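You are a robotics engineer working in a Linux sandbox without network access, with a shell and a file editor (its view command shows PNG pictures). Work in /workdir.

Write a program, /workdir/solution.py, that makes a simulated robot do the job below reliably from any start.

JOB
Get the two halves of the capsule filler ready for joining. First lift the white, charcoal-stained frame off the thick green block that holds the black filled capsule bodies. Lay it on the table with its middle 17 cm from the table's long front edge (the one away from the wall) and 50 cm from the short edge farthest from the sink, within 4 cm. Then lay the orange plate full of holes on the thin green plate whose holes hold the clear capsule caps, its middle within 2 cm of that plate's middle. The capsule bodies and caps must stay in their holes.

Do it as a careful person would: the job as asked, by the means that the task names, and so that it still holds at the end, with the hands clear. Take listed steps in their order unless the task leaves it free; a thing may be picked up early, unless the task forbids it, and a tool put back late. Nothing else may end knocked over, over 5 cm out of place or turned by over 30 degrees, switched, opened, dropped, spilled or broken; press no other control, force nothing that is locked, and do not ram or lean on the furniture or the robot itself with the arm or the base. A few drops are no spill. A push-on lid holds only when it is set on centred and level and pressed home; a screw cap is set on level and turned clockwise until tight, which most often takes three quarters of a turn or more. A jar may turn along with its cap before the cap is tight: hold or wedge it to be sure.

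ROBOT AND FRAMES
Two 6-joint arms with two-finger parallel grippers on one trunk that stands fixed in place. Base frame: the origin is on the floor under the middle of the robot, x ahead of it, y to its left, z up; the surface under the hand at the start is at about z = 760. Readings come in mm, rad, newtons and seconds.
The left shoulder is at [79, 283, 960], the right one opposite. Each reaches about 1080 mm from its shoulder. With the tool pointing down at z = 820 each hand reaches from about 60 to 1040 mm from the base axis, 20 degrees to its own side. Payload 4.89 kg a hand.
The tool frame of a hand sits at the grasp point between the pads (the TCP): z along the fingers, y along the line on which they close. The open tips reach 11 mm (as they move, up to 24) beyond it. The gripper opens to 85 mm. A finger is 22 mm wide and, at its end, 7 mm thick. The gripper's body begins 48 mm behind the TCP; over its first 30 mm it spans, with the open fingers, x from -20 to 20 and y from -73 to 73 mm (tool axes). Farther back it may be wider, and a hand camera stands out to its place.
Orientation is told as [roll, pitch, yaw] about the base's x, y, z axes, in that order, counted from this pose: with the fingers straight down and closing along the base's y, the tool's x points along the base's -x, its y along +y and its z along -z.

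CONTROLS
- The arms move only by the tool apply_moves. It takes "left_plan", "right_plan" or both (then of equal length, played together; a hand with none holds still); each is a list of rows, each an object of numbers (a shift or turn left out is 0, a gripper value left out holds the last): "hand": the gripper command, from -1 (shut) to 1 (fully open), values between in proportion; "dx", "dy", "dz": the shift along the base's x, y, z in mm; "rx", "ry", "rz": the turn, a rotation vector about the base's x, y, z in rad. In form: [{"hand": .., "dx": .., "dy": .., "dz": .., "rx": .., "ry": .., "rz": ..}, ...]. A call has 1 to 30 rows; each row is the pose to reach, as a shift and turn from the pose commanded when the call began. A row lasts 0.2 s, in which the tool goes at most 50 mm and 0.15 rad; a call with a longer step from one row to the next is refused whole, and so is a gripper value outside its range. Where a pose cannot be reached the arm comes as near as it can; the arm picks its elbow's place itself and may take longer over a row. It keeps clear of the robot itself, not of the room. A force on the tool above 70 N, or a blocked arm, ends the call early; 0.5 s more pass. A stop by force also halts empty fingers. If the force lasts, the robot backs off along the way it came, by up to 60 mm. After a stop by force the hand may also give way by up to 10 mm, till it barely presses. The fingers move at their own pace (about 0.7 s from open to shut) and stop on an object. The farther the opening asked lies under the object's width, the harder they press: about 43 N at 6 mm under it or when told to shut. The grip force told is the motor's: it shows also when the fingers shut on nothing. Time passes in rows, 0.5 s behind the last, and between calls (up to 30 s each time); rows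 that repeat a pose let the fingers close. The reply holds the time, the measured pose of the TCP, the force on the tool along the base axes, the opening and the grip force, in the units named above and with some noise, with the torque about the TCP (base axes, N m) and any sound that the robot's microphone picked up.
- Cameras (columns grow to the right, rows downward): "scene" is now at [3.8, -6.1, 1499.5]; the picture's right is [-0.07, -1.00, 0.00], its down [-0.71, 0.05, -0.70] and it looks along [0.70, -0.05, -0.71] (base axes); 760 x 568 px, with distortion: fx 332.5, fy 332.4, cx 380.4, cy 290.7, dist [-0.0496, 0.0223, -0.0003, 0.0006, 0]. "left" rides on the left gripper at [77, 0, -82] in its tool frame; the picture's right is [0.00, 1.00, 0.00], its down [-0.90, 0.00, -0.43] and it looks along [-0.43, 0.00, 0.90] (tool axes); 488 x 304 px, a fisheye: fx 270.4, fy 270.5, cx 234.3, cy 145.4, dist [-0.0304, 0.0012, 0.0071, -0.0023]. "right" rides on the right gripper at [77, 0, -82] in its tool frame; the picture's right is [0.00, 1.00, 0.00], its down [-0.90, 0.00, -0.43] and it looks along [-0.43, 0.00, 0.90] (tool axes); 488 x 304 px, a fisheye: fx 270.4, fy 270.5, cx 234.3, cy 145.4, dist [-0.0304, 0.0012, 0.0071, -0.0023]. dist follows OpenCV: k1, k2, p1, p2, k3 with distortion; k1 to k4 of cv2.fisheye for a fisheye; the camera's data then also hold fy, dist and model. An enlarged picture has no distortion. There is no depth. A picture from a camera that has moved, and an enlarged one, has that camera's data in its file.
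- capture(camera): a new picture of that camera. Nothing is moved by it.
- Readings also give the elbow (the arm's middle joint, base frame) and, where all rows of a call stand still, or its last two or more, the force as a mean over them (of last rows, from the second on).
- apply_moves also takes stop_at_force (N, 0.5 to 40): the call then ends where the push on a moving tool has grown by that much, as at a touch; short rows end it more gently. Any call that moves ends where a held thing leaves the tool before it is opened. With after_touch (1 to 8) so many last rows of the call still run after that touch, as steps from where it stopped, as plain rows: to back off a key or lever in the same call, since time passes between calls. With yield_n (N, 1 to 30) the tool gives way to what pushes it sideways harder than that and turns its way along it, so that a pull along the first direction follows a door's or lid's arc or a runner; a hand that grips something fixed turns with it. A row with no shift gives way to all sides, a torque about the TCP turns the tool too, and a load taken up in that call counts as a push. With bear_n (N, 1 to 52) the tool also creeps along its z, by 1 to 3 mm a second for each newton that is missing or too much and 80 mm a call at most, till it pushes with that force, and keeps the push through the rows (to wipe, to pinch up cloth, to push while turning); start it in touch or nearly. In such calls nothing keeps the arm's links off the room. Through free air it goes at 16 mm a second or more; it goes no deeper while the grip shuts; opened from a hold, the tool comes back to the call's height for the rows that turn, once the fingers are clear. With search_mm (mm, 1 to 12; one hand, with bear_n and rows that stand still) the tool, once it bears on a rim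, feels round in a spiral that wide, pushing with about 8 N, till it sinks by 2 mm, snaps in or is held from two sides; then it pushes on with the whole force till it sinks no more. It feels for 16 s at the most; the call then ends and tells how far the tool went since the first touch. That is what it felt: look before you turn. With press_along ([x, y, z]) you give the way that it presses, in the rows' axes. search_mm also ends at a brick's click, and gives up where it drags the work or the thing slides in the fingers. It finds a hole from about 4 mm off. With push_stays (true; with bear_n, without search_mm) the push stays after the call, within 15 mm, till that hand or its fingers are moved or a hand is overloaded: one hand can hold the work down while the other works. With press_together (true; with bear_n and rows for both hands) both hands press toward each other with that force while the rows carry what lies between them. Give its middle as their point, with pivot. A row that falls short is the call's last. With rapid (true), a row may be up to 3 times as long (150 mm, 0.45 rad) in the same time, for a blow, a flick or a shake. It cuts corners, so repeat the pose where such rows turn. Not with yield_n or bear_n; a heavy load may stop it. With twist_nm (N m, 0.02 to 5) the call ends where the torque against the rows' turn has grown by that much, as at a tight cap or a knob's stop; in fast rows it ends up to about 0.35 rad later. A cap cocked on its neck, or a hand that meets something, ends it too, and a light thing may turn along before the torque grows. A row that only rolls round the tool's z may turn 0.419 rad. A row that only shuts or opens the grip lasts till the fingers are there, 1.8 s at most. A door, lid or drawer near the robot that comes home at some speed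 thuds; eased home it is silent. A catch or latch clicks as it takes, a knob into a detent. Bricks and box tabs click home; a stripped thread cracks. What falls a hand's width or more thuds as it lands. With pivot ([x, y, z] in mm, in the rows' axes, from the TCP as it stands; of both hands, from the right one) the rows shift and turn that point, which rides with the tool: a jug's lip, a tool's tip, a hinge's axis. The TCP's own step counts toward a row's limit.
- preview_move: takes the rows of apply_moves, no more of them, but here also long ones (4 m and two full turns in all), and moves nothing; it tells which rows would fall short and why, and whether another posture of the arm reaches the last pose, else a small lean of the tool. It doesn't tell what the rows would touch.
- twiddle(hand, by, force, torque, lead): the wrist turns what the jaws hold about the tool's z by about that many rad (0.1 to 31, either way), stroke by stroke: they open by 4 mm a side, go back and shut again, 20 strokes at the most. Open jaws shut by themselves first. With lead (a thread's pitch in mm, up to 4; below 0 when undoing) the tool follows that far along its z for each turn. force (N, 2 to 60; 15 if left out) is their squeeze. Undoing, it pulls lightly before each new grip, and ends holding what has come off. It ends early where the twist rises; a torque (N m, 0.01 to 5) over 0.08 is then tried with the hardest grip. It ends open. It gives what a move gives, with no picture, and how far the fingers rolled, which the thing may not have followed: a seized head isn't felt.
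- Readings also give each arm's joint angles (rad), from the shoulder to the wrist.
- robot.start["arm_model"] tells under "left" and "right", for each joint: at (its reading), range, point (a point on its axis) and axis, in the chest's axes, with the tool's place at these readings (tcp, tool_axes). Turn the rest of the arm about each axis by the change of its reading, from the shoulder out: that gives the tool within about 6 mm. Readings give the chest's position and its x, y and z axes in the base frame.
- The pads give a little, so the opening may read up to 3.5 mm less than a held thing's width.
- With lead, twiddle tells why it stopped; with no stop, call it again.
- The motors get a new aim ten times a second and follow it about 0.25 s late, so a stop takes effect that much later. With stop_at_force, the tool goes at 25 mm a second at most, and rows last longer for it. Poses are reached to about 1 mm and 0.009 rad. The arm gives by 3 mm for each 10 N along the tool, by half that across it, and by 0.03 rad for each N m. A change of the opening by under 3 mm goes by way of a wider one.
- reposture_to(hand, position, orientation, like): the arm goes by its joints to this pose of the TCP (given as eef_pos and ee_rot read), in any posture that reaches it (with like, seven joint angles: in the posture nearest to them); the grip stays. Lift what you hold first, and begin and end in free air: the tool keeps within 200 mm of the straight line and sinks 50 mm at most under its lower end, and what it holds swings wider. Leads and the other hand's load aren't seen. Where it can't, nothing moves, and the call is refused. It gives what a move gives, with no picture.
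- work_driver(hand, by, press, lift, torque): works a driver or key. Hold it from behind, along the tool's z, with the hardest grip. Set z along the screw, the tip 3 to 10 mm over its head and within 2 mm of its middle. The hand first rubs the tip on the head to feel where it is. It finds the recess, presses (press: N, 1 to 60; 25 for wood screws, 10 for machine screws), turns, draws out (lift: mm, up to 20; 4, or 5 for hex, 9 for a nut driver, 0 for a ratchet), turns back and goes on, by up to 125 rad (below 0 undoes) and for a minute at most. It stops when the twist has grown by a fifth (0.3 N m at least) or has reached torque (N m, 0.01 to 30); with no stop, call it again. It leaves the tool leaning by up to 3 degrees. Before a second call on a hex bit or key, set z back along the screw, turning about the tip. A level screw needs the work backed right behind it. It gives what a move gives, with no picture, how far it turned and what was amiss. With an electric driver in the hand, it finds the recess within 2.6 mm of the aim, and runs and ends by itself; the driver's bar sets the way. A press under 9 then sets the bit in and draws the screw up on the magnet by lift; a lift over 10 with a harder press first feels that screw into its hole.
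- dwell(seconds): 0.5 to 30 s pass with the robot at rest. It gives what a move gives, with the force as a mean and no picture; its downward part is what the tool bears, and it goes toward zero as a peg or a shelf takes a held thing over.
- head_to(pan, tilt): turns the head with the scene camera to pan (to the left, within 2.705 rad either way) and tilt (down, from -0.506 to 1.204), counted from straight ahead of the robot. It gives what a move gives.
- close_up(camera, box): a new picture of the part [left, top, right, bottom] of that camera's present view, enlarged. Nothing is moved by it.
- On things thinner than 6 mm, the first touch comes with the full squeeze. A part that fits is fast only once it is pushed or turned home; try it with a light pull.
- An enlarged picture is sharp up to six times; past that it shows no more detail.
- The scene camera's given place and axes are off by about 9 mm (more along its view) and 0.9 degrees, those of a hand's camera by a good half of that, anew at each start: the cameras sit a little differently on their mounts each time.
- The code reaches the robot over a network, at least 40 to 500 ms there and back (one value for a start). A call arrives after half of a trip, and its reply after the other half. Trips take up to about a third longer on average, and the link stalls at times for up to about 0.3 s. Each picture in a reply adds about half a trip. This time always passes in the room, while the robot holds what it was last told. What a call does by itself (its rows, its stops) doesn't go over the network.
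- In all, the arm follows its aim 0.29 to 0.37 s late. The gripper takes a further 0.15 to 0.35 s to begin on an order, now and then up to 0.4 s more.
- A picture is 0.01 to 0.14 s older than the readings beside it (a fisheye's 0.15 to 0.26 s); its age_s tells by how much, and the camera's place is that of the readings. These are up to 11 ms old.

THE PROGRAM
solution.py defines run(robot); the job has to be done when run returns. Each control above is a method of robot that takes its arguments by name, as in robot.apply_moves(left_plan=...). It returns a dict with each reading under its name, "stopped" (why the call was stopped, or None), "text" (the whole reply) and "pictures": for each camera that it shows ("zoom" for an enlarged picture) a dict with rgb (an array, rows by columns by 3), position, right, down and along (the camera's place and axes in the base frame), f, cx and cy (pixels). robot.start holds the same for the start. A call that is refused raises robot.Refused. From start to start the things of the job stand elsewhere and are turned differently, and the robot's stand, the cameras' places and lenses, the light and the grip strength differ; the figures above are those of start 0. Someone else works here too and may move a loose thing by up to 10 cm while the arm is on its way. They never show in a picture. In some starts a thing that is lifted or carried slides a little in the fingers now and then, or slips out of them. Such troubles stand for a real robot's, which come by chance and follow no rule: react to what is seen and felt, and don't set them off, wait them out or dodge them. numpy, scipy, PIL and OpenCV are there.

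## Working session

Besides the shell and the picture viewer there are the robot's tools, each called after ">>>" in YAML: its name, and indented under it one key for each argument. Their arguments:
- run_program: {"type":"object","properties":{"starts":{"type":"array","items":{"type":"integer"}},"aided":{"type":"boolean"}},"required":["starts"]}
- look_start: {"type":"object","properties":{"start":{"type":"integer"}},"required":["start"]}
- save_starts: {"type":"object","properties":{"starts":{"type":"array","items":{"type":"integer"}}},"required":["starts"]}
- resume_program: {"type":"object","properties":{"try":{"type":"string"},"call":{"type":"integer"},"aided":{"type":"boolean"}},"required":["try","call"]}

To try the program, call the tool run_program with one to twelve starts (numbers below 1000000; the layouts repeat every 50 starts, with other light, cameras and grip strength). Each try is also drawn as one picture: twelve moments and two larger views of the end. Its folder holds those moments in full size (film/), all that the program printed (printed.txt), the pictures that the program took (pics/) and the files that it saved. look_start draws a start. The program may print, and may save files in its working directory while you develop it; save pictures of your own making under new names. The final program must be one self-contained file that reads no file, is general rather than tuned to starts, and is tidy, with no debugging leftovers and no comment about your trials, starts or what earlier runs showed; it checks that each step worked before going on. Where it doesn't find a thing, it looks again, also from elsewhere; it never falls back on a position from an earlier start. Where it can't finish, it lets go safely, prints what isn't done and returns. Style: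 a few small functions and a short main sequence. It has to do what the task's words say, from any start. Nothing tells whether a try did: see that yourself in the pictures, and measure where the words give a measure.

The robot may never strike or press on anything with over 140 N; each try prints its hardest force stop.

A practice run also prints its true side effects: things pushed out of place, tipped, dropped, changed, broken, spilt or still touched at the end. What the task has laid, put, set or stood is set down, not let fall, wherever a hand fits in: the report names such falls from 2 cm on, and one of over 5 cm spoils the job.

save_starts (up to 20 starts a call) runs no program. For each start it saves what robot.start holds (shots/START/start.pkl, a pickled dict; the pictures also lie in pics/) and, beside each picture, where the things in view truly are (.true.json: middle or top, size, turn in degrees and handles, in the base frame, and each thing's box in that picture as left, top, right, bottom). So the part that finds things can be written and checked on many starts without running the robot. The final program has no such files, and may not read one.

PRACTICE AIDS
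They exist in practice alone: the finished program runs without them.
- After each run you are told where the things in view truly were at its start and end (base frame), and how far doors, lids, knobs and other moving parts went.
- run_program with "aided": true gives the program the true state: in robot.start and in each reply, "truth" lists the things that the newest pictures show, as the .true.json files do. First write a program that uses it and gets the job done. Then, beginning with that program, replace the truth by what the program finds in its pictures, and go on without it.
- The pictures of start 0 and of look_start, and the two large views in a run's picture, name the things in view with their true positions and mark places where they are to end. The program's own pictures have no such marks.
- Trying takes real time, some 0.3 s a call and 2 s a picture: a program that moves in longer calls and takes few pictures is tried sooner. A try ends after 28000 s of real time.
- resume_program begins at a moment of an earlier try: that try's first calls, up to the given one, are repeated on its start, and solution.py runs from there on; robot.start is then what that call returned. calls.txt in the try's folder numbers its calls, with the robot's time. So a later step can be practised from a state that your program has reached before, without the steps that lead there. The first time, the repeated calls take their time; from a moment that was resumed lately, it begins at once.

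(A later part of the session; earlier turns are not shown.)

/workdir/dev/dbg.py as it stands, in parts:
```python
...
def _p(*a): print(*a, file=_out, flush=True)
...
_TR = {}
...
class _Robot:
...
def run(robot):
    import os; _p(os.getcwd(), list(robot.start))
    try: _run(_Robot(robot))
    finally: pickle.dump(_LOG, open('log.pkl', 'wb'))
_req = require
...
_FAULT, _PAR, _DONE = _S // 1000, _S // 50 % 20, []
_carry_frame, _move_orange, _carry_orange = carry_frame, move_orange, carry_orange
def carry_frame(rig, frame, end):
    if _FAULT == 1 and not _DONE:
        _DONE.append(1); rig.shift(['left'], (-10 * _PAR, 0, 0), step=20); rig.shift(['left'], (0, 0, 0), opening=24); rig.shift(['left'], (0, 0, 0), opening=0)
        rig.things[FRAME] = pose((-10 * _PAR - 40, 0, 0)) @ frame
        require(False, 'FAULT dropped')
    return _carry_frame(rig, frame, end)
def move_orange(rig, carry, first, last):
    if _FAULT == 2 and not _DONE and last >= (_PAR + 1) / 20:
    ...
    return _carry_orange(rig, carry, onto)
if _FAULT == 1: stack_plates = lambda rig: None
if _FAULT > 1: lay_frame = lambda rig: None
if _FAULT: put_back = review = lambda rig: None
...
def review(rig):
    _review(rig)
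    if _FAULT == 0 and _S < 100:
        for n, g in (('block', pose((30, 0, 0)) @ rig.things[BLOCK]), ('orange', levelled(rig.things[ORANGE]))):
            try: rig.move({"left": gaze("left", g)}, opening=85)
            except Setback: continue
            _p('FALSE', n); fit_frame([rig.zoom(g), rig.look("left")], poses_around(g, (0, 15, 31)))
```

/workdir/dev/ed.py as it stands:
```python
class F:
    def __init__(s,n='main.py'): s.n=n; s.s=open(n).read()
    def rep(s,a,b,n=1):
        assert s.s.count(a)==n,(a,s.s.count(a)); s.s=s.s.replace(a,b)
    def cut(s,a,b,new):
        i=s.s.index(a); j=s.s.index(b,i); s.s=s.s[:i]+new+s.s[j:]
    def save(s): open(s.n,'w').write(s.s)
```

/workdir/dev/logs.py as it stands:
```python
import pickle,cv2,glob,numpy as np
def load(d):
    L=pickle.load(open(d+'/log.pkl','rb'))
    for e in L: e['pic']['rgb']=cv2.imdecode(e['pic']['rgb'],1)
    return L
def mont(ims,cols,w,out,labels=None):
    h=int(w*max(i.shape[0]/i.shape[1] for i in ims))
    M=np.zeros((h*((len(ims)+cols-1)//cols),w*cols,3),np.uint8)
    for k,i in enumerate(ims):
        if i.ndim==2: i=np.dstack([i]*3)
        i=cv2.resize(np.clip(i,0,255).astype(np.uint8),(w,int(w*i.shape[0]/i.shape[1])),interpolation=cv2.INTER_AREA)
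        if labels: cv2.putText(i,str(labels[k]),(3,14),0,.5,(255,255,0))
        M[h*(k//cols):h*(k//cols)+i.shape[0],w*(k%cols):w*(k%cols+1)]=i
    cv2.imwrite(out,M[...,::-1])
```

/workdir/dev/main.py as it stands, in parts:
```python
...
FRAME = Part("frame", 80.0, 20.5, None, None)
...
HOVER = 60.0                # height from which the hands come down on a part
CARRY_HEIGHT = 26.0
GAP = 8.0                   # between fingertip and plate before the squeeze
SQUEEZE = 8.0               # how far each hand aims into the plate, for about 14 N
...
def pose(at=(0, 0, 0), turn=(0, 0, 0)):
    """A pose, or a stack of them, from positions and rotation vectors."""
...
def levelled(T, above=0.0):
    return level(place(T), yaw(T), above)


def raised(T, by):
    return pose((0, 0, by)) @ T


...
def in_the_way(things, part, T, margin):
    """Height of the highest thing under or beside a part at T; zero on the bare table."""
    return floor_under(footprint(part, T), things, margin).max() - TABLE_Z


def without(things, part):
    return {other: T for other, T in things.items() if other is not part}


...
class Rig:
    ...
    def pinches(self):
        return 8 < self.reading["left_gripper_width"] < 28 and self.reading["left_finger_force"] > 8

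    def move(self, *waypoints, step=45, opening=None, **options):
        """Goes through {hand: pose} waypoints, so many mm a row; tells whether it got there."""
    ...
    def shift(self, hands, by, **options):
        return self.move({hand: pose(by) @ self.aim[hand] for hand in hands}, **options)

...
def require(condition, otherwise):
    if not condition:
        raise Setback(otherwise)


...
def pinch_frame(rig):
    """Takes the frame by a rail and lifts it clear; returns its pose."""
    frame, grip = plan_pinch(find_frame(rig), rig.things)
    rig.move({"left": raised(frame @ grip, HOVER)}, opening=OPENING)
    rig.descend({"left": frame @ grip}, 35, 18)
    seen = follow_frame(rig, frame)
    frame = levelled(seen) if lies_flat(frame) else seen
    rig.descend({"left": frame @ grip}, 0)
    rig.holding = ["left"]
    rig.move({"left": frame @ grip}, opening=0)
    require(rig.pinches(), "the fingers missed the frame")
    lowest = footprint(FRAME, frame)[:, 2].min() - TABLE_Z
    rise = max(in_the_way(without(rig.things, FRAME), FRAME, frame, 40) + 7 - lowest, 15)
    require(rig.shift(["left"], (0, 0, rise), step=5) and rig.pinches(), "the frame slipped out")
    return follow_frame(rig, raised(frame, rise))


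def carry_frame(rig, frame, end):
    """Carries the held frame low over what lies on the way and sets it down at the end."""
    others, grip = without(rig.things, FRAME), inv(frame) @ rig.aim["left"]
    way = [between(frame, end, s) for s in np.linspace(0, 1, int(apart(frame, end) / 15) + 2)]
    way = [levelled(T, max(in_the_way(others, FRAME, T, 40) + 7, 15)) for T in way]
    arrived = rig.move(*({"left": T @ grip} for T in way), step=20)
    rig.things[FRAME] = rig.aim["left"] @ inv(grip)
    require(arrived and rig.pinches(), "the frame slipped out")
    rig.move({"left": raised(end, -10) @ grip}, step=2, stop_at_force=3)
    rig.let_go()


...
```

View /workdir/runs/017_start32/film.png

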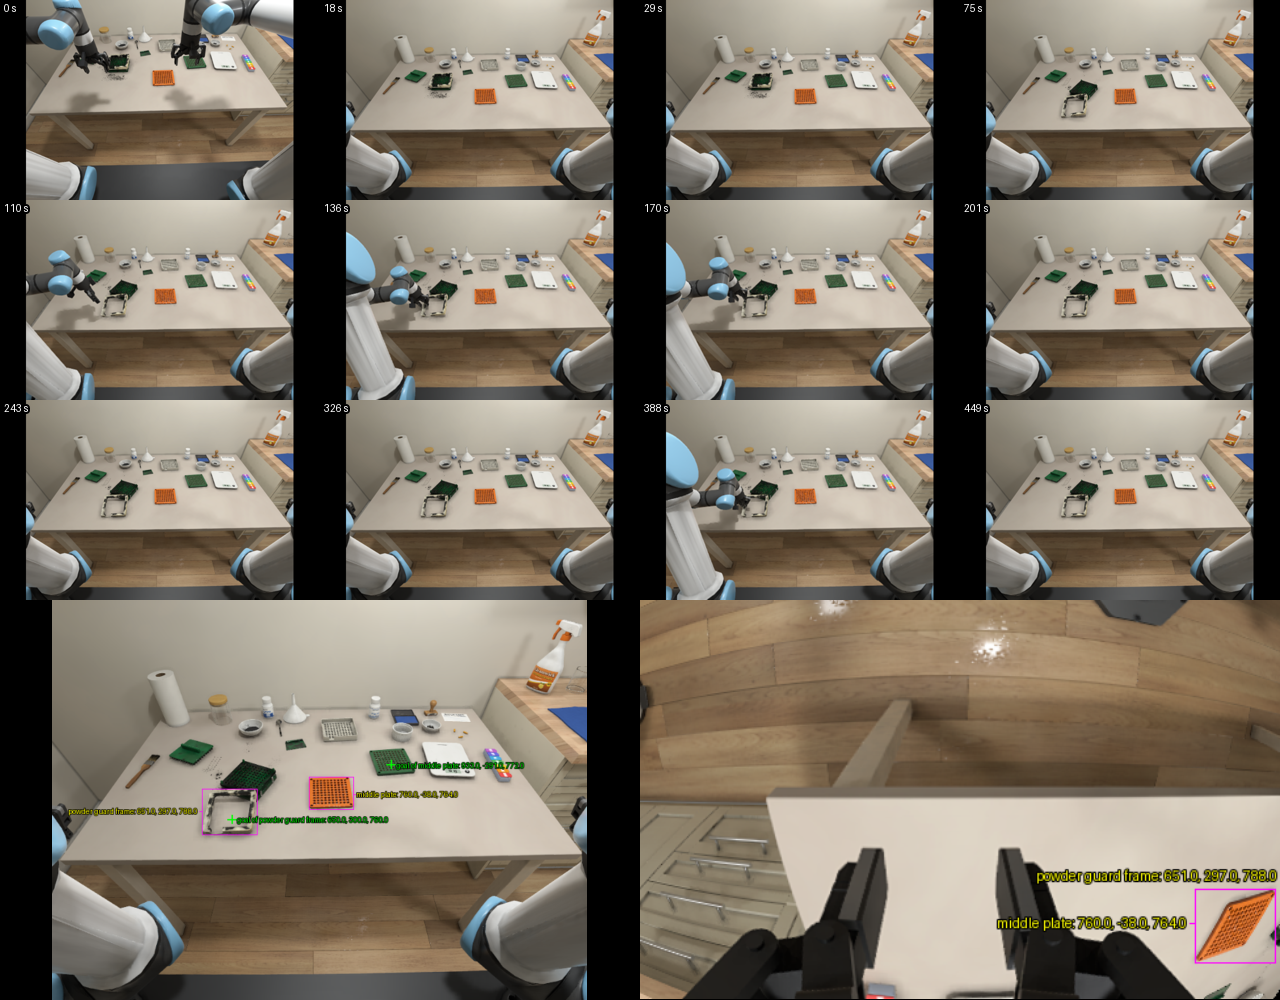

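```bash
cd /workdir/runs/017_start32; ls; ls pics | head -90 | tr '\n' ' '; ls film; cut -c1-260 calls.txt | sed -n 1,75p
```

```text
calls.txt
film
film.png
pics
printed.txt
solution.py
000_left.json 000_left.png 000_right.json 000_right.png 000_scene.json 000_scene.png 003_scene.json 003_scene.png 004_zoom.json 004_zoom.png 006_zoom.json 006_zoom.png 007_left.json 007_left.png 008_zoom.json 008_zoom.png 009_right.json 009_right.png 010_zoom.json 010_zoom.png 013_zoom.json 013_zoom.png 014_left.json 014_left.png 015_zoom.json 015_zoom.png 016_right.json 016_right.png 017_zoom.json 017_zoom.png 020_scene.json 020_scene.png 021_zoom.json 021_zoom.png 023_zoom.json 023_zoom.png 024_right.json 024_right.png 025_zoom.json 025_zoom.png 028_scene.json 028_scene.png 029_zoom.json 029_zoom.png 030_zoom.json 030_zoom.png 031_zoom.json 031_zoom.png 032_scene.json 032_scene.png 033_scene.json 033_scene.png 034_zoom.json 034_zoom.png 035_zoom.json 035_zoom.png 037_zoom.json 037_zoom.png 038_left.json 038_left.png 043_zoom.json 043_zoom.png 044_left.json 044_left.png 049_zoom.json 049_zoom.png 050_left.json 050_left.png 058_zoom.json 058_zoom.png 059_left.json 059_left.png 062_scene.json 062_scene.png 063_zoom.json 063_zoom.png 064_zoom.json 064_zoom.png 066_zoom.json 066_zoom.png 067_left.json 067_left.png 072_zoom.json 072_zoom.png 073_left.json 073_left.png 078_zoom.json 078_zoom.png 079_left.json 079_left.png 00_0s.png
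01_18s.png
02_29s.png
03_75s.png
04_110s.png
05_136s.png
06_170s.png
07_201s.png
08_243s.png
09_326s.png
10_388s.png
11_449s.png
1 1.2 s head_to
2 4.4 s apply_moves
3 4.5 s capture
4 4.7 s close_up
5 8.9 s apply_moves
6 9.0 s close_up
7 9.2 s capture
8 9.3 s close_up
9 9.4 s capture
10 9.5 s close_up
11 12.8 s apply_moves
12 12.9 s close_up
13 13.1 s capture
14 13.2 s close_up
15 13.3 s capture
16 13.4 s close_up
17 18.1 s apply_moves
18 18.2 s capture
19 18.3 s close_up
20 22.2 s apply_moves
21 22.3 s close_up
22 22.4 s capture
23 22.5 s close_up
24 26.7 s apply_moves
25 26.8 s capture
26 26.9 s close_up
27 27.2 s close_up
28 27.4 s close_up
29 27.7 s capture
30 29.2 s capture
31 29.3 s close_up
32 29.6 s close_up
33 33.2 s apply_moves
34 33.3 s close_up
35 33.4 s capture
36 41.1 s apply_moves
37 43.5 s apply_moves
38 45.6 s apply_moves
39 45.7 s close_up
40 45.8 s capture
41 49.1 s apply_moves
42 51.0 s apply_moves
43 53.1 s apply_moves
44 53.2 s close_up
45 53.3 s capture
46 59.9 s apply_moves
47 61.3 s apply_moves
48 63.2 s apply_moves
49 65.1 s apply_moves
50 67.7 s apply_moves
51 67.8 s close_up
52 67.9 s capture
53 75.3 s apply_moves
54 75.4 s capture
55 75.5 s close_up
56 75.8 s close_up
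57 78.6 s apply_moves
58 78.7 s close_up
59 78.8 s capture
60 86.6 s apply_moves
61 89.1 s apply_moves
62 91.1 s apply_moves
63 91.2 s close_up
64 91.3 s capture
65 94.7 s apply_moves
66 96.5 s apply_moves
67 98.4 s apply_moves
68 98.5 s close_up
69 98.6 s capture
70 101.8 s apply_moves
71 103.4 s apply_moves
72 105.0 s apply_moves
73 106.9 s apply_moves
74 109.5 s apply_moves
75 109.6 s close_up
```

```bash
cd /workdir/dev; python - <<'E'
from logs import mont
import cv2
n='037_zoom 038_left 043_zoom 044_left 049_zoom 050_left 058_zoom 059_left'.split()
mont([cv2.imread(f'../runs/017_start32/pics/{k}.png')[...,::-1] for k in n],4,480,'a.png',n)
E
```

```text
(no output)
```

View /workdir/dev/a.png

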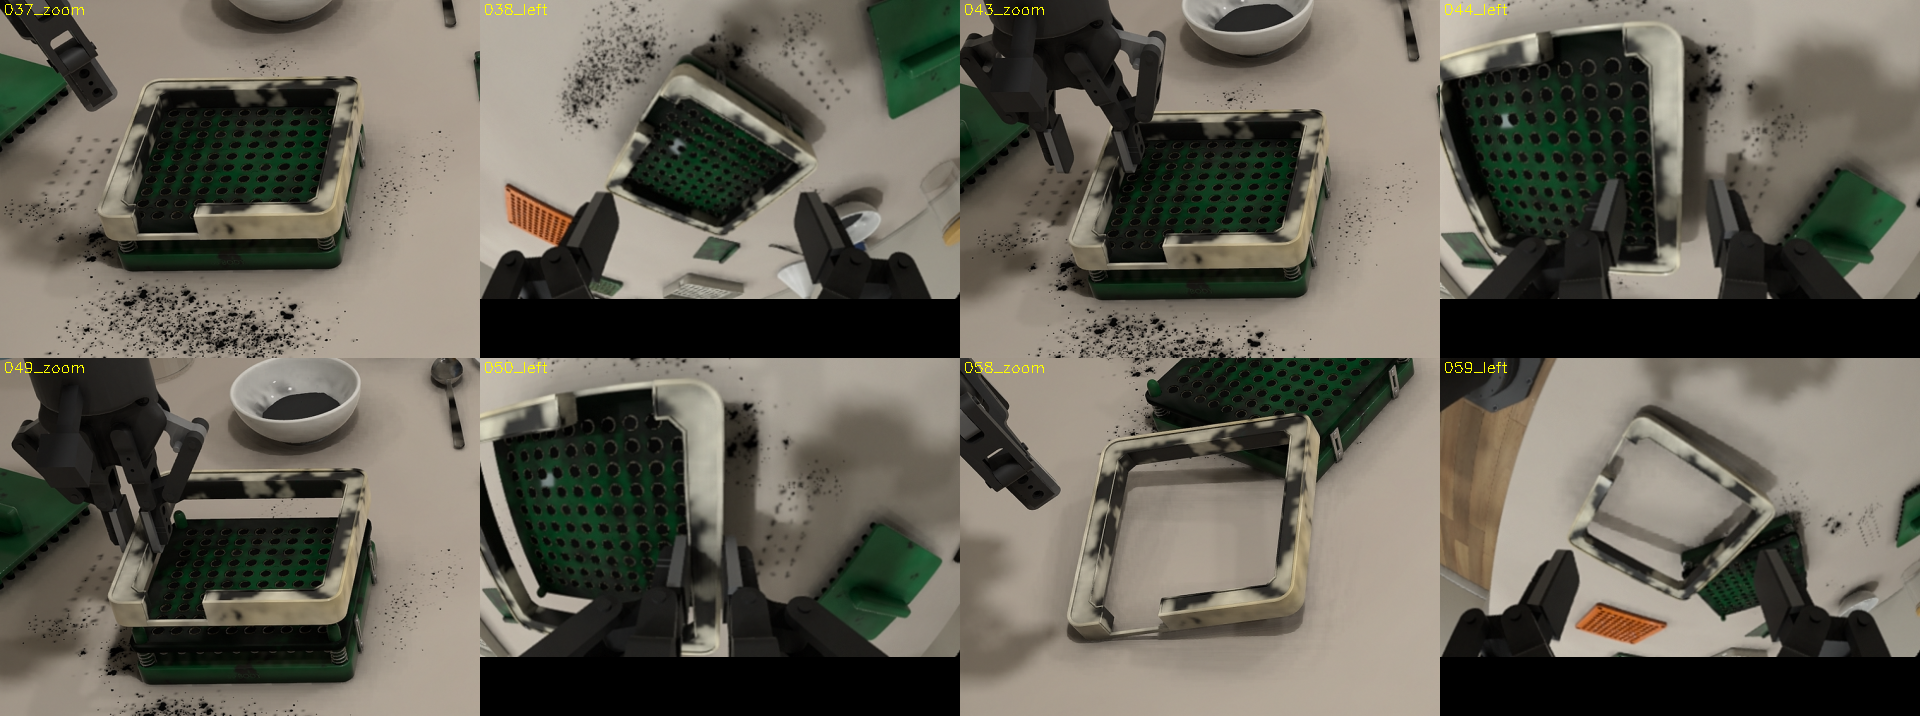

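```bash
cd /workdir; sed -i 's/if _FAULT == 0 and _S < 100:/if False:/' dev/dbg.py; cat dev/main.py dev/dbg.py > solution.py
```

```text
(no output)
```

>>> run_program:
  starts: [32]
  aided: true

```text
start 32: the program ran to its end; ended at 194 s after 136 calls; force stops 0; side effects: none; picture: runs/018_start32/film.png
truly, at the start (base frame, mm): powder guard frame middle [910.0, 300.0, 802.0], turned -90.0 degrees; work table top [930.0, 0.0, 760.0], turned -90.0 degrees; middle plate middle [760.0, -38.0, 764.0], turned 1.0 degrees; capping plate face top [933.0, -291.0, 772.0], turned 95.0 degrees; sprung hole plate middle [910.0, 300.0, 793.0], slid to -0.0 (shut 0.0, open 14.0)
truly, at the end (base frame, mm): powder guard frame middle [647.0, 298.0, 770.0], turned -90.0 degrees; work table top [930.0, 0.0, 760.0], turned -90.0 degrees; middle plate middle [901.0, -292.0, 776.0], turned 6.0 degrees; capping plate face top [901.0, -292.0, 772.0], turned 95.0 degrees
truly, parts that move: sprung hole plate slides from 0 (shut) to 14 (open) mm: -0 at the start, -0 to -0 on the way, -0 at the end
lay_frame: the frame slipped out
slid cap plate [-31.4  -0.5   0. ]
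Done: the frame lies in its place and the orange plate on the cap plate.
```

```bash
cd /workdir; cp dev/main.py solution.py; cut -c1-220 runs/018_start32/dbg.txt | sed -n 1,70p
```

```text
/workdir/runs/018_start32 ['stopped', 'text', 't', 'left_eef_pos', 'left_ee_rot', 'left_force', 'left_wrist_torque', 'left_gripper_width', 'left_finger_force', 'left_joint angles', 'left_elbow', 'right_eef_pos', 'right_e
  #2 4.4 park l[400.6, 601.0, 1001.8] F[0.4, -0.3, -0.2] w40.5 r[396.6, -599.8, 999.9] F[0.5, 0.1, -0.9] w39.8
0 holes orange plate [104] (778.0,-40.0,h0.0,y0.0,t0.0) -> (763.8,-39.3,h15.4,y1.7,t0.6)  true [760.0, -38.0, 764.0] 1.0 0
  #5 9.0 calibrate l[722.9, 49.9, 918.3] F[-0.5, -0.1, -0.7] w40.5 r[723.9, -128.7, 917.2] F[-0.2, -0.2, 0.2] w39.8
  #11 12.9 calibrate l[692.6, 26.9, 918.3] F[0.4, 0.5, 0.3] w40.5 r[692.9, -105.9, 917.8] F[-0.3, 0.0, 0.7] w39.8
mounts 0.137 [[104, 104, 103], [102, 100, 101]]
  #17 18.1 park l[400.0, 600.7, 999.8] F[-0.4, -0.7, 0.0] w40.5 r[399.1, -602.1, 999.4] F[-0.1, 0.1, -0.4] w39.8
2 holes cap plate [104] (930.0,-288.0,h0.0,y0.0,t0.0) -> (933.5,-290.6,h0.4,y5.6,t0.1)  true [933.0, -291.0, 772.0] 5.0 
  #20 22.2 calibrate r[880.2, -363.8, 921.9] F[0.5, 0.0, -0.3] w39.8
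mounts 0.133 [[104, 104, 103], [102, 100, 101], [104, 104]]
  #24 26.6 park l[400.1, 600.3, 1000.0] F[0.6, -0.1, -0.2] w40.5 r[399.8, -601.5, 998.4] F[-1.0, -0.3, 0.2] w39.8
4 holes block [104] (898.0,-280.0,h0.0,y0.0,t0.0) -> (932.5,-291.5,h-22.4,y5.4,t0.1)  true [910.0, 300.0, 793.0] 0 
5 holes block [18] (982.0,528.0,h0.0,y0.0,t0.0) -> None  true [910.0, 300.0, 793.0] 0 
6 holes block [86] (926.0,308.0,h0.0,y0.0,t0.0) -> (913.9,301.3,h-2.6,y-0.2,t0.2)  true [910.0, 300.0, 793.0] 0 
7 holes orange plate [104] (758.0,-36.0,h0.0,y0.0,t0.0) -> (759.6,-38.4,h0.8,y1.3,t0.1)  true [760.0, -38.0, 764.0] 1.0 0
8 holes cap plate [104] (930.0,-292.0,h0.0,y0.0,t0.0) -> (931.8,-291.4,h1.2,y5.4,t0.1)  true [933.0, -291.0, 772.0] 5.0 
  #33 33.0 find_frame l[860.8, 375.0, 920.0] F[0.2, 0.7, -0.3] w85.2
9 edges frame 73926 -> (909.6,299.6,h31.6,y-0.3,t0.3) 0.57 3.5s  true [910.0, 300.0, 802.0] 0.0 0
10 edges frame 1323 -> (909.7,299.5,h31.6,y-0.3,t0.3) 0.57 1.3s  true [910.0, 300.0, 802.0] 0.0 0
  #36 40.7 pinch_frame l[909.7, 371.2, 884.7] F[0.3, -0.5, -0.8] w40.2
  #37 43.2 descend l[909.8, 371.6, 859.5] F[0.3, 0.0, 0.5] w39.8
  #38 45.2 descend l[910.4, 371.4, 843.5] F[-1.4, -0.3, 0.3] w39.8
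11 edges frame 27 -> (909.8,300.0,h31.3,y-0.2,t0.4) 0.45 1.2s  true [910.0, 300.0, 802.0] 0.0 0
  #41 48.7 descend l[909.4, 371.3, 824.5] F[0.8, -0.1, 0.6] w39.8
  #42 50.6 pinch_frame l[910.5, 371.5, 824.1] F[0.0, -0.1, -0.5] w15.2
  #43 52.7 pinch_frame l[910.4, 372.2, 849.7] F[-0.5, 0.3, -0.5] w15.2
12 edges frame 27 -> (912.4,298.9,h54.7,y-0.9,t0.8) 0.44 1.2s  true [910.0, 300.0, 827.0] 0.0 0
  #46 56.9 carry_frame l[784.4, 371.6, 849.1] F[0.9, 1.1, 0.0] w0.0
     > stopped in row 12 (left hand): the held thing left the tool; the commanded pose is now the measured one
SETBACK the frame slipped out
  #47 59.0 let_go l[784.9, 370.9, 850.6] F[0.1, -0.1, 0.0] w40.0
  #48 60.9 let_go l[784.6, 372.0, 909.9] F[-0.3, -1.5, 0.4] w40.0
  #49 64.1 park l[400.7, 599.7, 999.4] F[-0.2, 0.1, 0.5] w40.0 r[400.5, -601.4, 998.2] F[0.2, 0.0, -0.7] w39.8
13 holes orange plate [104] (758.0,-36.0,h0.0,y0.0,t0.0) -> (759.7,-38.4,h0.7,y1.3,t0.1)  true [760.0, -38.0, 764.0] 1.0 0
14 holes cap plate [104] (930.0,-292.0,h0.0,y0.0,t0.0) -> (931.9,-291.4,h1.1,y5.4,t0.1)  true [933.0, -291.0, 772.0] 5.0 
  #53 67.8 find_frame l[733.3, 372.0, 925.1] F[-0.5, -0.5, 0.3] w85.0
15 edges frame 73926 -> (845.7,294.9,h42.1,y6.8,t5.1) 0.55 3.7s  true [845.0, 296.0, 814.0] 7.0 5
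16 edges frame 1323 -> (845.8,295.1,h42.1,y6.9,t5.1) 0.55 1.2s  true [845.0, 296.0, 814.0] 7.0 5
  #56 75.9 pinch_frame l[839.8, 365.2, 896.8] F[-1.3, 0.0, -0.4] w39.7
  #57 78.4 descend l[840.1, 365.5, 871.4] F[0.5, 0.3, 0.2] w39.7
  #58 80.5 descend l[839.8, 366.2, 854.5] F[-0.8, -0.1, 0.6] w39.7
17 edges frame 27 -> (844.0,296.0,h43.5,y6.6,t5.1) 0.46 1.2s  true [845.0, 296.0, 814.0] 7.0 5
  #61 83.9 descend l[839.2, 368.5, 837.9] F[-0.6, 1.0, 0.1] w39.7
  #62 85.8 pinch_frame l[839.0, 367.6, 837.9] F[0.1, -0.1, -0.8] w15.3
  #63 87.7 pinch_frame l[839.4, 367.0, 855.4] F[0.2, -0.2, 1.1] w15.3
18 edges frame 27 -> (846.6,294.9,h60.0,y6.4,t5.4) 0.42 1.2s  true [846.0, 295.0, 831.0] 6.0 5
  #66 93.8 carry_frame l[647.7, 370.4, 809.8] F[-0.4, -0.6, -0.6] w15.3
  #67 96.5 carry_frame l[646.9, 370.5, 793.9] F[-0.2, 0.1, 0.8] w15.3
     > stopped in row 10 (left hand): the force on the tool changed by as much as was asked; the commanded pose now lies on the row's line, as far along as the tool got
  #68 98.1 let_go l[646.9, 370.4, 793.9] F[0.3, 0.8, 0.0] w40.0
  #69 100.0 let_go l[646.5, 369.2, 853.7] F[1.0, 0.4, 0.2] w40.0
  #70 102.7 find_frame l[597.8, 370.3, 921.7] F[0.2, 0.1, 0.6] w85.1
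19 edges frame 73926 -> (647.6,298.0,h-0.5,y-0.2,t0.1) 0.58 3.8s  true [647.0, 298.0, 770.0] 0.0 0
20 edges frame 1323 -> (647.7,298.1,h-0.7,y-0.1,t0.1) 0.58 1.2s  true [647.0, 298.0, 770.0] 0.0 0
  #73 110.6 park l[399.3, 600.4, 999.4] F[-0.4, -0.5, 0.0] w40.3 r[400.4, -601.7, 998.4] F[0.3, 0.9, 0.1] w39.8
21 holes block [98] (890.0,296.0,h0.0,y0.0,t0.0) -> (912.6,300.9,h-1.6,y-0.1,t0.2)  true [910.0, 300.0, 793.0] 0 
22 holes orange plate [104] (758.0,-36.0,h0.0,y0.0,t0.0) -> (759.6,-38.4,h0.8,y1.3,t0.1)  true [760.0, -38.0, 764.0] 1.0 0
23 holes cap plate [104] (930.0,-292.0,h0.0,y0.0,t0.0) -> (931.8,-291.4,h1.2,y5.4,t0.1)  true [933.0, -291.0, 772.0] 5.0 
plan (899.8,-291.4,h16.0,y5.4,t0.0) (899.8,-291.4,h12.0,y5.4,t0.0) {'left': array([30., 30., 30.]), 'right': array([22., 22.,  0.])} 58 0.0s
  #79 115.9 slide r[861.6, -292.4, 855.9] F[0.5, 0.4, 0.0] w0.0
  #80 118.6 descend r[861.2, -293.4, 824.8] F[0.8, 0.1, 0.7] w0.0
  #81 120.7 descend r[860.9, -292.3, 805.4] F[-0.1, 0.2, 0.5] w0.0
24 holes cap plate [69, 90] (931.8,-291.4,h0.0,y5.4,t0.0) -> (934.5,-291.4,h-0.9,y5.6,t0.1)  true [933.0, -291.0, 772.0] 5.0 
  #84 123.4 slide r[860.8, -291.3, 795.8] F[0.3, 0.7, 0.4] w0.0
     > stopped in row 8 (right hand): the force on the tool changed by as much as was asked; the commanded pose now lies on the row's line, as far along as the tool got
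  #85 126.9 slide r[829.7, -291.7, 795.9] F[3.4, 0.7, 9.2] w0.0
  #86 128.7 let_go r[829.2, -291.7, 849.7] F[0.6, 0.9, 0.4] w0.0
  #87 132.4 park l[399.7, 600.4, 999.1] F[0.7, -0.1, -0.2] w40.3 r[398.3, -599.9, 996.4] F[-0.9, -0.8, -0.9] w39.9
25 holes orange plate [104] (758.0,-36.0,h0.0,y0.0,t0.0) -> (759.6,-38.4,h0.8,y1.3,t0.1)  true [760.0, -38.0, 764.0] 1.0 0
26 holes cap plate [104] (898.0,-292.0,h0.0,y0.0,t0.0) -> (900.4,-291.9,h0.5,y5.4,t0.1)  true [901.0, -292.0, 772.0] 5.0 
```

```bash
cd /workdir; cat > solution.py <<'E'
def run(robot):
    print({k: robot.start[k] for k in ('left_eef_pos','left_ee_rot','left_force','left_wrist_torque','left_gripper_width','left_finger_force','stopped') if k in robot.start})
    r = robot.dwell(seconds=0.5)
    print({k: r[k] for k in ('left_eef_pos','left_ee_rot','left_force','left_wrist_torque','left_gripper_width','left_finger_force')})
    for c in ('scene','left'):
        r = robot.capture(camera=c)
        print([t for t in r['truth'] if t['name'] in ('powder guard frame','body plate','sprung hole plate')])
    robot.close_up(camera='scene', box=[170,170,370,350])
E
```

```text
(no output)
```

>>> resume_program:
  try: "017_start32"
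  call: 46
  aided: true

```text
start 32: the program ran to its end; ended at 61 s after 4 calls; force stops 0; side effects: body plate was pushed out of place; powder guard is still touched; picture: runs/019_start32/film.png
truly, at the start (base frame, mm): powder guard frame middle [910.0, 300.0, 802.0], turned -90.0 degrees; work table top [930.0, 0.0, 760.0], turned -90.0 degrees; middle plate middle [760.0, -38.0, 764.0], turned 1.0 degrees; capping plate face top [933.0, -291.0, 772.0], turned 95.0 degrees; sprung hole plate middle [910.0, 300.0, 793.0], slid to -0.0 (shut 0.0, open 14.0)
truly, at the end (base frame, mm): powder guard frame middle [650.0, 298.0, 796.0], turned -89.0 degrees; work table top [930.0, 0.0, 760.0], turned -90.0 degrees; middle plate middle [760.0, -38.0, 764.0], turned 1.0 degrees; capping plate face top [933.0, -291.0, 772.0], turned 95.0 degrees; filled capsule body middle [772.0, 312.0, 785.0], turned 20.0 degrees; filled capsule body middle [766.0, 300.0, 785.0], turned 52.0 degrees; filled capsule body middle [778.0, 324.0, 785.0], turned 42.0 degrees; filled capsule body middle [760.0, 289.0, 785.0], turned -71.0 degrees; filled capsule body middle [783.0, 335.0, 785.0], turned -61.0 degrees; filled capsule body middle [789.0, 347.0, 785.0], turned 85.0 degrees; filled capsule body middle [783.0, 306.0, 785.0], turned -7.0 degrees; filled capsule body middle [777.0, 295.0, 785.0], turned -51.0 degrees; filled capsule body middle [789.0, 318.0, 785.0], turned 123.0 degrees; filled capsule body middle [772.0, 283.0, 785.0], turned -29.0 degrees; filled capsule body middle [795.0, 329.0, 785.0], turned -120.0 degrees; filled capsule body middle [766.0, 271.0, 785.0], turned 171.0 degrees
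truly, parts that move: sprung hole plate slides from 0 (shut) to 14 (open) mm: -0 at the start, -0 to -0 on the way, -0 at the end; kitchen scale tare button slides from 0 (shut) to 2 (open) mm: -0 at the start, -0 to -0 on the way, -0 at the end; pill box's Tuesday lid turns from 0 (shut) to 125 (open) degrees: -0 at the start, -0 to -0 on the way, -0 at the end; pill box's Wednesday lid turns from 0 (shut) to 125 (open) degrees: -0 at the start, -0 to -0 on the way, -0 at the end; pill box's Monday lid turns from 0 (shut) to 125 (open) degrees: -0 at the start, -0 to -0 on the way, -0 at the end; pill box's Thursday lid turns from 0 (shut) to 125 (open) degrees: -0 at the start, -0 to -0 on the way, -0 at the end; pill box's Friday lid turns from 0 (shut) to 125 (open) degrees: -0 at the start, -0 to -0 on the way, -0 at the end; pill box's Saturday lid turns from 0 (shut) to 125 (open) degrees: -0 at the start, -0 to -0 on the way, -0 at the end
{'left_eef_pos': [647.9, 370.7, 811.7], 'left_ee_rot': [0.002, 0.007, 0.014], 'left_force': [-0.2, 0.5, 1.9], 'left_wrist_torque': [-0.22, -0.19, 0.1], 'left_gripper_width': 16.3, 'left_finger_force': 44.1, 'stopped': None}
{'left_eef_pos': [647.9, 370.7, 811.6], 'left_ee_rot': [0.002, 0.007, 0.014], 'left_force': [1.2, 1.0, 1.2], 'left_wrist_torque': [-0.25, -0.15, 0.07], 'left_gripper_width': 16.3, 'left_finger_force': 43.9}
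[{'name': 'powder guard frame', 'centre': [650.0, 298.0, 796.0], 'size': [160.0, 160.0, 20.0], 'yaw': -89.0, 'tilt': 12, 'foot_top_z': [765.0, 828.0]}, {'name': 'sprung hole plate', 'centre': [816.0, 269.0, 793.0], 'moves': 'slides', 'axis': [0.0, 0.0, -1.0], 'now': -0.0, 'shut_open': [0.0, 14.0]}, {'name': 'body plate', 'centre': [816.0, 269.0, 784.0], 'size': [160.0, 153.0, 48.0], 'yaw': -116.0, 'tilt': 0, 'foot_top_z': [760.0, 807.0]}]
[{'name': 'powder guard frame', 'centre': [650.0, 298.0, 796.0], 'size': [160.0, 160.0, 20.0], 'yaw': -89.0, 'tilt': 12, 'foot_top_z': [765.0, 828.0]}, {'name': 'sprung hole plate', 'centre': [816.0, 269.0, 793.0], 'moves': 'slides', 'axis': [0.0, 0.0, -1.0], 'now': -0.0, 'shut_open': [0.0, 14.0]}, {'name': 'body plate', 'centre': [816.0, 269.0, 784.0], 'size': [160.0, 153.0, 48.0], 'yaw': -116.0, 'tilt': 0, 'foot_top_z': [760.0, 807.0]}]
```

```bash
cd /workdir; cp dev/main.py solution.py; grep -h -B1 "force on the tool changed" runs/01[0158]*/dbg.txt | grep carry_frame | awk '{print $6}' | sort | tr '\n' ' '
```

```text
789.2] 790.1] 790.9] 791.3] 792.6] 793.3] 793.6] 793.9] 801.0] 
```

```bash
cd /workdir/dev; cp main.py main_v3.py; python - <<'E'
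from ed import F
f=F()
f.rep('''CARRY_HEIGHT = 26.0
''','''CARRY_HEIGHT = 26.0         # of the orange plate
CLEARANCE = 16.0            # under the carried frame, which may sag in the fingers
''')
f.rep('''    rise = max(in_the_way(without(rig.things, FRAME), FRAME, frame, 40) + 7 - lowest, 15)
''','''    rise = max(in_the_way(without(rig.things, FRAME), FRAME, frame, 30) - lowest, 0) + CLEARANCE
''')
f.rep('''    """Carries the held frame low over what lies on the way and sets it down at the end."""''',
'''    """Carries the held frame low over what lies on the way, feeling for snags, and sets it down."""''')
f.rep('''    way = [levelled(T, max(in_the_way(others, FRAME, T, 40) + 7, 15)) for T in way]
    arrived = rig.move(*({"left": T @ grip} for T in way), step=20)
    rig.things[FRAME] = rig.aim["left"] @ inv(grip)
    require(arrived and rig.pinches(), "the frame slipped out")
''','''    way = [levelled(T, in_the_way(others, FRAME, T, 30) + CLEARANCE) for T in way]
    arrived = rig.move(*({"left": T @ grip} for T in way), step=20, stop_at_force=2.5)
    rig.things[FRAME] = rig.aim["left"] @ inv(grip)
    require(rig.pinches(), "the frame slipped out")
    require(arrived, "the frame caught on something")
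''')
f.save()
g=F('dbg.py')
g.rep('''    return _carry_frame(rig, frame, end)
''','''    if _FAULT == 5 and not _DONE:
        _DONE.append(1); _p('FAULT low'); rig.shift(['left'], (-40, 0, 0), step=20); frame = pose((-40, 0, 0)) @ frame
        frame = raised(frame, CLEARANCE + 1 + _PAR % 4) if _PAR < 4 else raised(frame, 8) @ pose(turn=(0, -0.06 * (_PAR - 2), 0))
    return _carry_frame(rig, frame, end)
''')
g.rep('''if _FAULT == 1: stack_plates = lambda rig: None
if _FAULT > 1: lay_frame''','''if _FAULT in (1, 5, 6): stack_plates = lambda rig: None
if _FAULT in (2, 3, 4): lay_frame''')
g.rep('''    finally: pickle.dump''','''    finally: _Robot(robot).close_up(camera='scene', box=[170, 150, 370, 350]); print('block', _TR['body plate']['centre'], _TR['body plate']['yaw']); pickle.dump''')
g.save()
E
awk 'length>100' main.py; cd ..; cat dev/main.py dev/dbg.py > solution.py
```

```text
(no output)
```

>>> run_program:
  starts: [5003,5104,5157,5211,5263,5314]
  aided: true

```text
start 5003: the program ran to its end; ended at 406 s after 237 calls; force stops 0; side effects: body plate was pushed out of place; picture: runs/020_start5003/film.png
truly, at the start (base frame, mm): powder guard frame middle [860.0, 200.0, 802.0], turned -90.0 degrees; work table top [880.0, -100.0, 760.0], turned -90.0 degrees; middle plate middle [724.0, -31.0, 764.0], turned -3.0 degrees; capping plate face top [710.0, -227.0, 772.0], turned -168.0 degrees; capping plate middle [710.0, -227.0, 766.0], turned -168.0 degrees; sprung hole plate middle [860.0, 200.0, 793.0], slid to -0.0 (shut 0.0, open 14.0); body plate middle [860.0, 200.0, 784.0], turned -90.0 degrees
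truly, at the end (base frame, mm): powder guard frame middle [663.0, 198.0, 789.0], turned -91.0 degrees; work table top [880.0, -100.0, 760.0], turned -90.0 degrees; middle plate middle [724.0, -31.0, 764.0], turned -3.0 degrees; capping plate face top [710.0, -227.0, 772.0], turned -168.0 degrees
truly, parts that move: sprung hole plate slides from 0 (shut) to 14 (open) mm: -0 at the start, -0 to -0 on the way, -0 at the end
lay_frame: the frame caught on something
lay_frame: the frame caught on something
lay_frame: the frame caught on something
lay_frame: the frame caught on something
lay_frame: the frame caught on something
lay_frame: the frame caught on something
lay_frame: the frame caught on something
lay_frame: the frame slipped out
lay_frame: the frame caught on something
lay_frame: the frame caught on something
Not done: the frame is not in its place, nor the orange plate on the cap plate.
block [808.0, 200.0, 784.0] -90.0

start 5104: the program ran to its end; ended at 412 s after 243 calls; force stops 0; side effects: body plate was pushed out of place; picture: runs/020_start5104/film.png
truly, at the start (base frame, mm): powder guard frame middle [860.0, 300.0, 802.0], turned -90.0 degrees; work table top [880.0, 0.0, 760.0], turned -90.0 degrees; middle plate middle [659.0, 72.0, 764.0], turned 67.0 degrees; capping plate face top [733.0, -219.0, 772.0], turned 48.0 degrees; sprung hole plate middle [860.0, 300.0, 793.0], slid to -0.0 (shut 0.0, open 14.0); body plate middle [860.0, 300.0, 784.0], turned -90.0 degrees; capping plate middle [733.0, -219.0, 766.0], turned 48.0 degrees; pin tamper middle [965.0, 545.0, 779.0], turned -114.0 degrees
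truly, at the end (base frame, mm): powder guard frame middle [668.0, 299.0, 788.0], turned -92.0 degrees; work table top [880.0, 0.0, 760.0], turned -90.0 degrees; middle plate middle [659.0, 72.0, 764.0], turned 67.0 degrees; capping plate face top [733.0, -219.0, 772.0], turned 48.0 degrees; pill box's Monday lid middle [772.0, -704.0, 784.0], turned to -0.0 degrees (shut 0.0, open 125.0)
truly, parts that move: sprung hole plate slides from 0 (shut) to 14 (open) mm: -0 at the start, -0 to -0 on the way, -0 at the end; pill box's Monday lid turns from 0 (shut) to 125 (open) degrees: -0 at the start, -0 to -0 on the way, -0 at the end
lay_frame: the frame caught on something
lay_frame: the frame slipped out
lay_frame: the frame slipped out
lay_frame: the frame caught on something
lay_frame: the frame caught on something
lay_frame: the frame caught on something
lay_frame: the frame caught on something
lay_frame: the frame caught on something
lay_frame: the frame caught on something
lay_frame: the frame caught on something
Not done: the frame is not in its place, nor the orange plate on the cap plate.
block [804.0, 299.0, 784.0] -90.0

start 5157: the program ran to its end; ended at 448 s after 240 calls; force stops 0; side effects: body plate was pushed out of place; picture: runs/020_start5157/film.png
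truly, at the start (base frame, mm): powder guard frame middle [910.0, 250.0, 802.0], turned -90.0 degrees; work table top [930.0, -50.0, 760.0], turned -90.0 degrees; middle plate middle [781.0, 7.0, 764.0], turned -117.0 degrees; capping plate face top [842.0, -218.0, 772.0], turned 19.0 degrees; capping plate middle [842.0, -218.0, 766.0], turned 19.0 degrees; sprung hole plate middle [910.0, 250.0, 793.0], slid to -0.0 (shut 0.0, open 14.0); body plate middle [910.0, 250.0, 784.0], turned -90.0 degrees; dusting brush middle [900.0, 665.0, 765.0], turned -10.0 degrees; pin tamper middle [1015.0, 495.0, 779.0], turned -114.0 degrees
truly, at the end (base frame, mm): powder guard frame middle [722.0, 242.0, 788.0], turned -90.0 degrees; work table top [930.0, -50.0, 760.0], turned -90.0 degrees; middle plate middle [781.0, 7.0, 764.0], turned -117.0 degrees; capping plate face top [842.0, -218.0, 772.0], turned 19.0 degrees
truly, parts that move: sprung hole plate slides from 0 (shut) to 14 (open) mm: -0 at the start, -0 to -0 on the way, -0 at the end
lay_frame: the frame caught on something
lay_frame: the frame caught on something
lay_frame: the frame caught on something
lay_frame: the frame caught on something
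lay_frame: the frame caught on something
lay_frame: the frame caught on something
lay_frame: the frame slipped out
lay_frame: the frame caught on something
lay_frame: the frame caught on something
lay_frame: the frame caught on something
Not done: the frame is not in its place, nor the orange plate on the cap plate.
block [857.0, 245.0, 784.0] -89.0

start 5211: the program ran to its end; ended at 137 s after 75 calls; force stops 0; side effects: none; picture: runs/020_start5211/film.png
truly, at the start (base frame, mm): powder guard frame middle [910.0, 300.0, 802.0], turned -90.0 degrees; work table top [930.0, 0.0, 760.0], turned -90.0 degrees; middle plate middle [756.0, 48.0, 764.0], turned 145.0 degrees; capping plate face top [803.0, -176.0, 772.0], turned -117.0 degrees; sprung hole plate middle [910.0, 300.0, 793.0], slid to -0.0 (shut 0.0, open 14.0); capping plate middle [803.0, -176.0, 766.0], turned -117.0 degrees; body plate middle [910.0, 300.0, 784.0], turned -90.0 degrees
truly, at the end (base frame, mm): powder guard frame middle [648.0, 299.0, 770.0], turned -90.0 degrees; work table top [930.0, 0.0, 760.0], turned -90.0 degrees; middle plate middle [756.0, 48.0, 764.0], turned 145.0 degrees; capping plate face top [803.0, -176.0, 772.0], turned -117.0 degrees
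truly, parts that move: sprung hole plate slides from 0 (shut) to 14 (open) mm: -0 at the start, -0 to -0 on the way, -0 at the end
lay_frame: the frame caught on something
Done: the frame lies in its place and the orange plate on the cap plate.
block [910.0, 300.0, 784.0] -90.0

start 5263: the program ran to its end; ended at 442 s after 241 calls; force stops 0; side effects: body plate was pushed out of place; picture: runs/020_start5263/film.png
truly, at the start (base frame, mm): powder guard frame middle [910.0, 250.0, 802.0], turned -90.0 degrees; work table top [930.0, -50.0, 760.0], turned -90.0 degrees; middle plate middle [880.0, -86.0, 764.0], turned -136.0 degrees; capping plate face top [682.0, -350.0, 772.0], turned 86.0 degrees; capping plate middle [682.0, -350.0, 766.0], turned 86.0 degrees; sprung hole plate middle [910.0, 250.0, 793.0], slid to -0.0 (shut 0.0, open 14.0); body plate middle [910.0, 250.0, 784.0], turned -90.0 degrees
truly, at the end (base frame, mm): powder guard frame middle [720.0, 247.0, 788.0], turned -90.0 degrees; work table top [930.0, -50.0, 760.0], turned -90.0 degrees; middle plate middle [880.0, -86.0, 764.0], turned -136.0 degrees; capping plate face top [682.0, -350.0, 772.0], turned 86.0 degrees; capping plate middle [682.0, -350.0, 766.0], turned 86.0 degrees
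truly, parts that move: sprung hole plate slides from 0 (shut) to 14 (open) mm: -0 at the start, -0 to -0 on the way, -0 at the end
lay_frame: the frame caught on something
lay_frame: the frame caught on something
lay_frame: the frame caught on something
lay_frame: the frame caught on something
lay_frame: the frame caught on something
lay_frame: the frame caught on something
lay_frame: the frame caught on something
lay_frame: the frame caught on something
lay_frame: the frame caught on something
lay_frame: the frame caught on something
Not done: the frame is not in its place, nor the orange plate on the cap plate.
block [858.0, 247.0, 784.0] -90.0

start 5314: the program ran to its end; ended at 411 s after 241 calls; force stops 0; side effects: body plate was pushed out of place; picture: runs/020_start5314/film.png
truly, at the start (base frame, mm): powder guard frame middle [810.0, 250.0, 802.0], turned -90.0 degrees; work table top [830.0, -50.0, 760.0], turned -90.0 degrees; middle plate middle [576.0, 7.0, 764.0], turned -79.0 degrees; capping plate face top [797.0, -208.0, 772.0], turned 68.0 degrees; sprung hole plate middle [810.0, 250.0, 793.0], slid to -0.0 (shut 0.0, open 14.0); body plate middle [810.0, 250.0, 784.0], turned -90.0 degrees; capping plate middle [797.0, -208.0, 766.0], turned 68.0 degrees
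truly, at the end (base frame, mm): powder guard frame middle [623.0, 243.0, 788.0], turned -90.0 degrees; work table top [830.0, -50.0, 760.0], turned -90.0 degrees; middle plate middle [576.0, 7.0, 764.0], turned -79.0 degrees; capping plate face top [797.0, -208.0, 772.0], turned 68.0 degrees; kitchen scale tare button middle [750.0, -619.0, 779.0], slid to -0.0 (shut 0.0, open 2.0); pill box's Monday lid middle [722.0, -754.0, 784.0], turned to -0.0 degrees (shut 0.0, open 125.0); pill box's Tuesday lid middle [748.0, -755.0, 784.0], turned to -0.0 degrees (shut 0.0, open 125.0)
truly, parts that move: sprung hole plate slides from 0 (shut) to 14 (open) mm: -0 at the start, -0 to -0 on the way, -0 at the end; kitchen scale tare button slides from 0 (shut) to 2 (open) mm: -0 at the start, -0 to -0 on the way, -0 at the end; pill box's Monday lid turns from 0 (shut) to 125 (open) degrees: -0 at the start, -0 to -0 on the way, -0 at the end; pill box's Tuesday lid turns from 0 (shut) to 125 (open) degrees: -0 at the start, -0 to -0 on the way, -0 at the end
lay_frame: the frame caught on something
lay_frame: the frame caught on something
lay_frame: the frame caught on something
lay_frame: the frame caught on something
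lay_frame: the frame caught on something
lay_frame: the frame caught on something
lay_frame: the frame caught on something
lay_frame: the frame caught on something
lay_frame: the frame caught on something
lay_frame: the frame caught on something
Not done: the frame is not in its place, nor the orange plate on the cap plate.
block [758.0, 245.0, 784.0] -89.0
```

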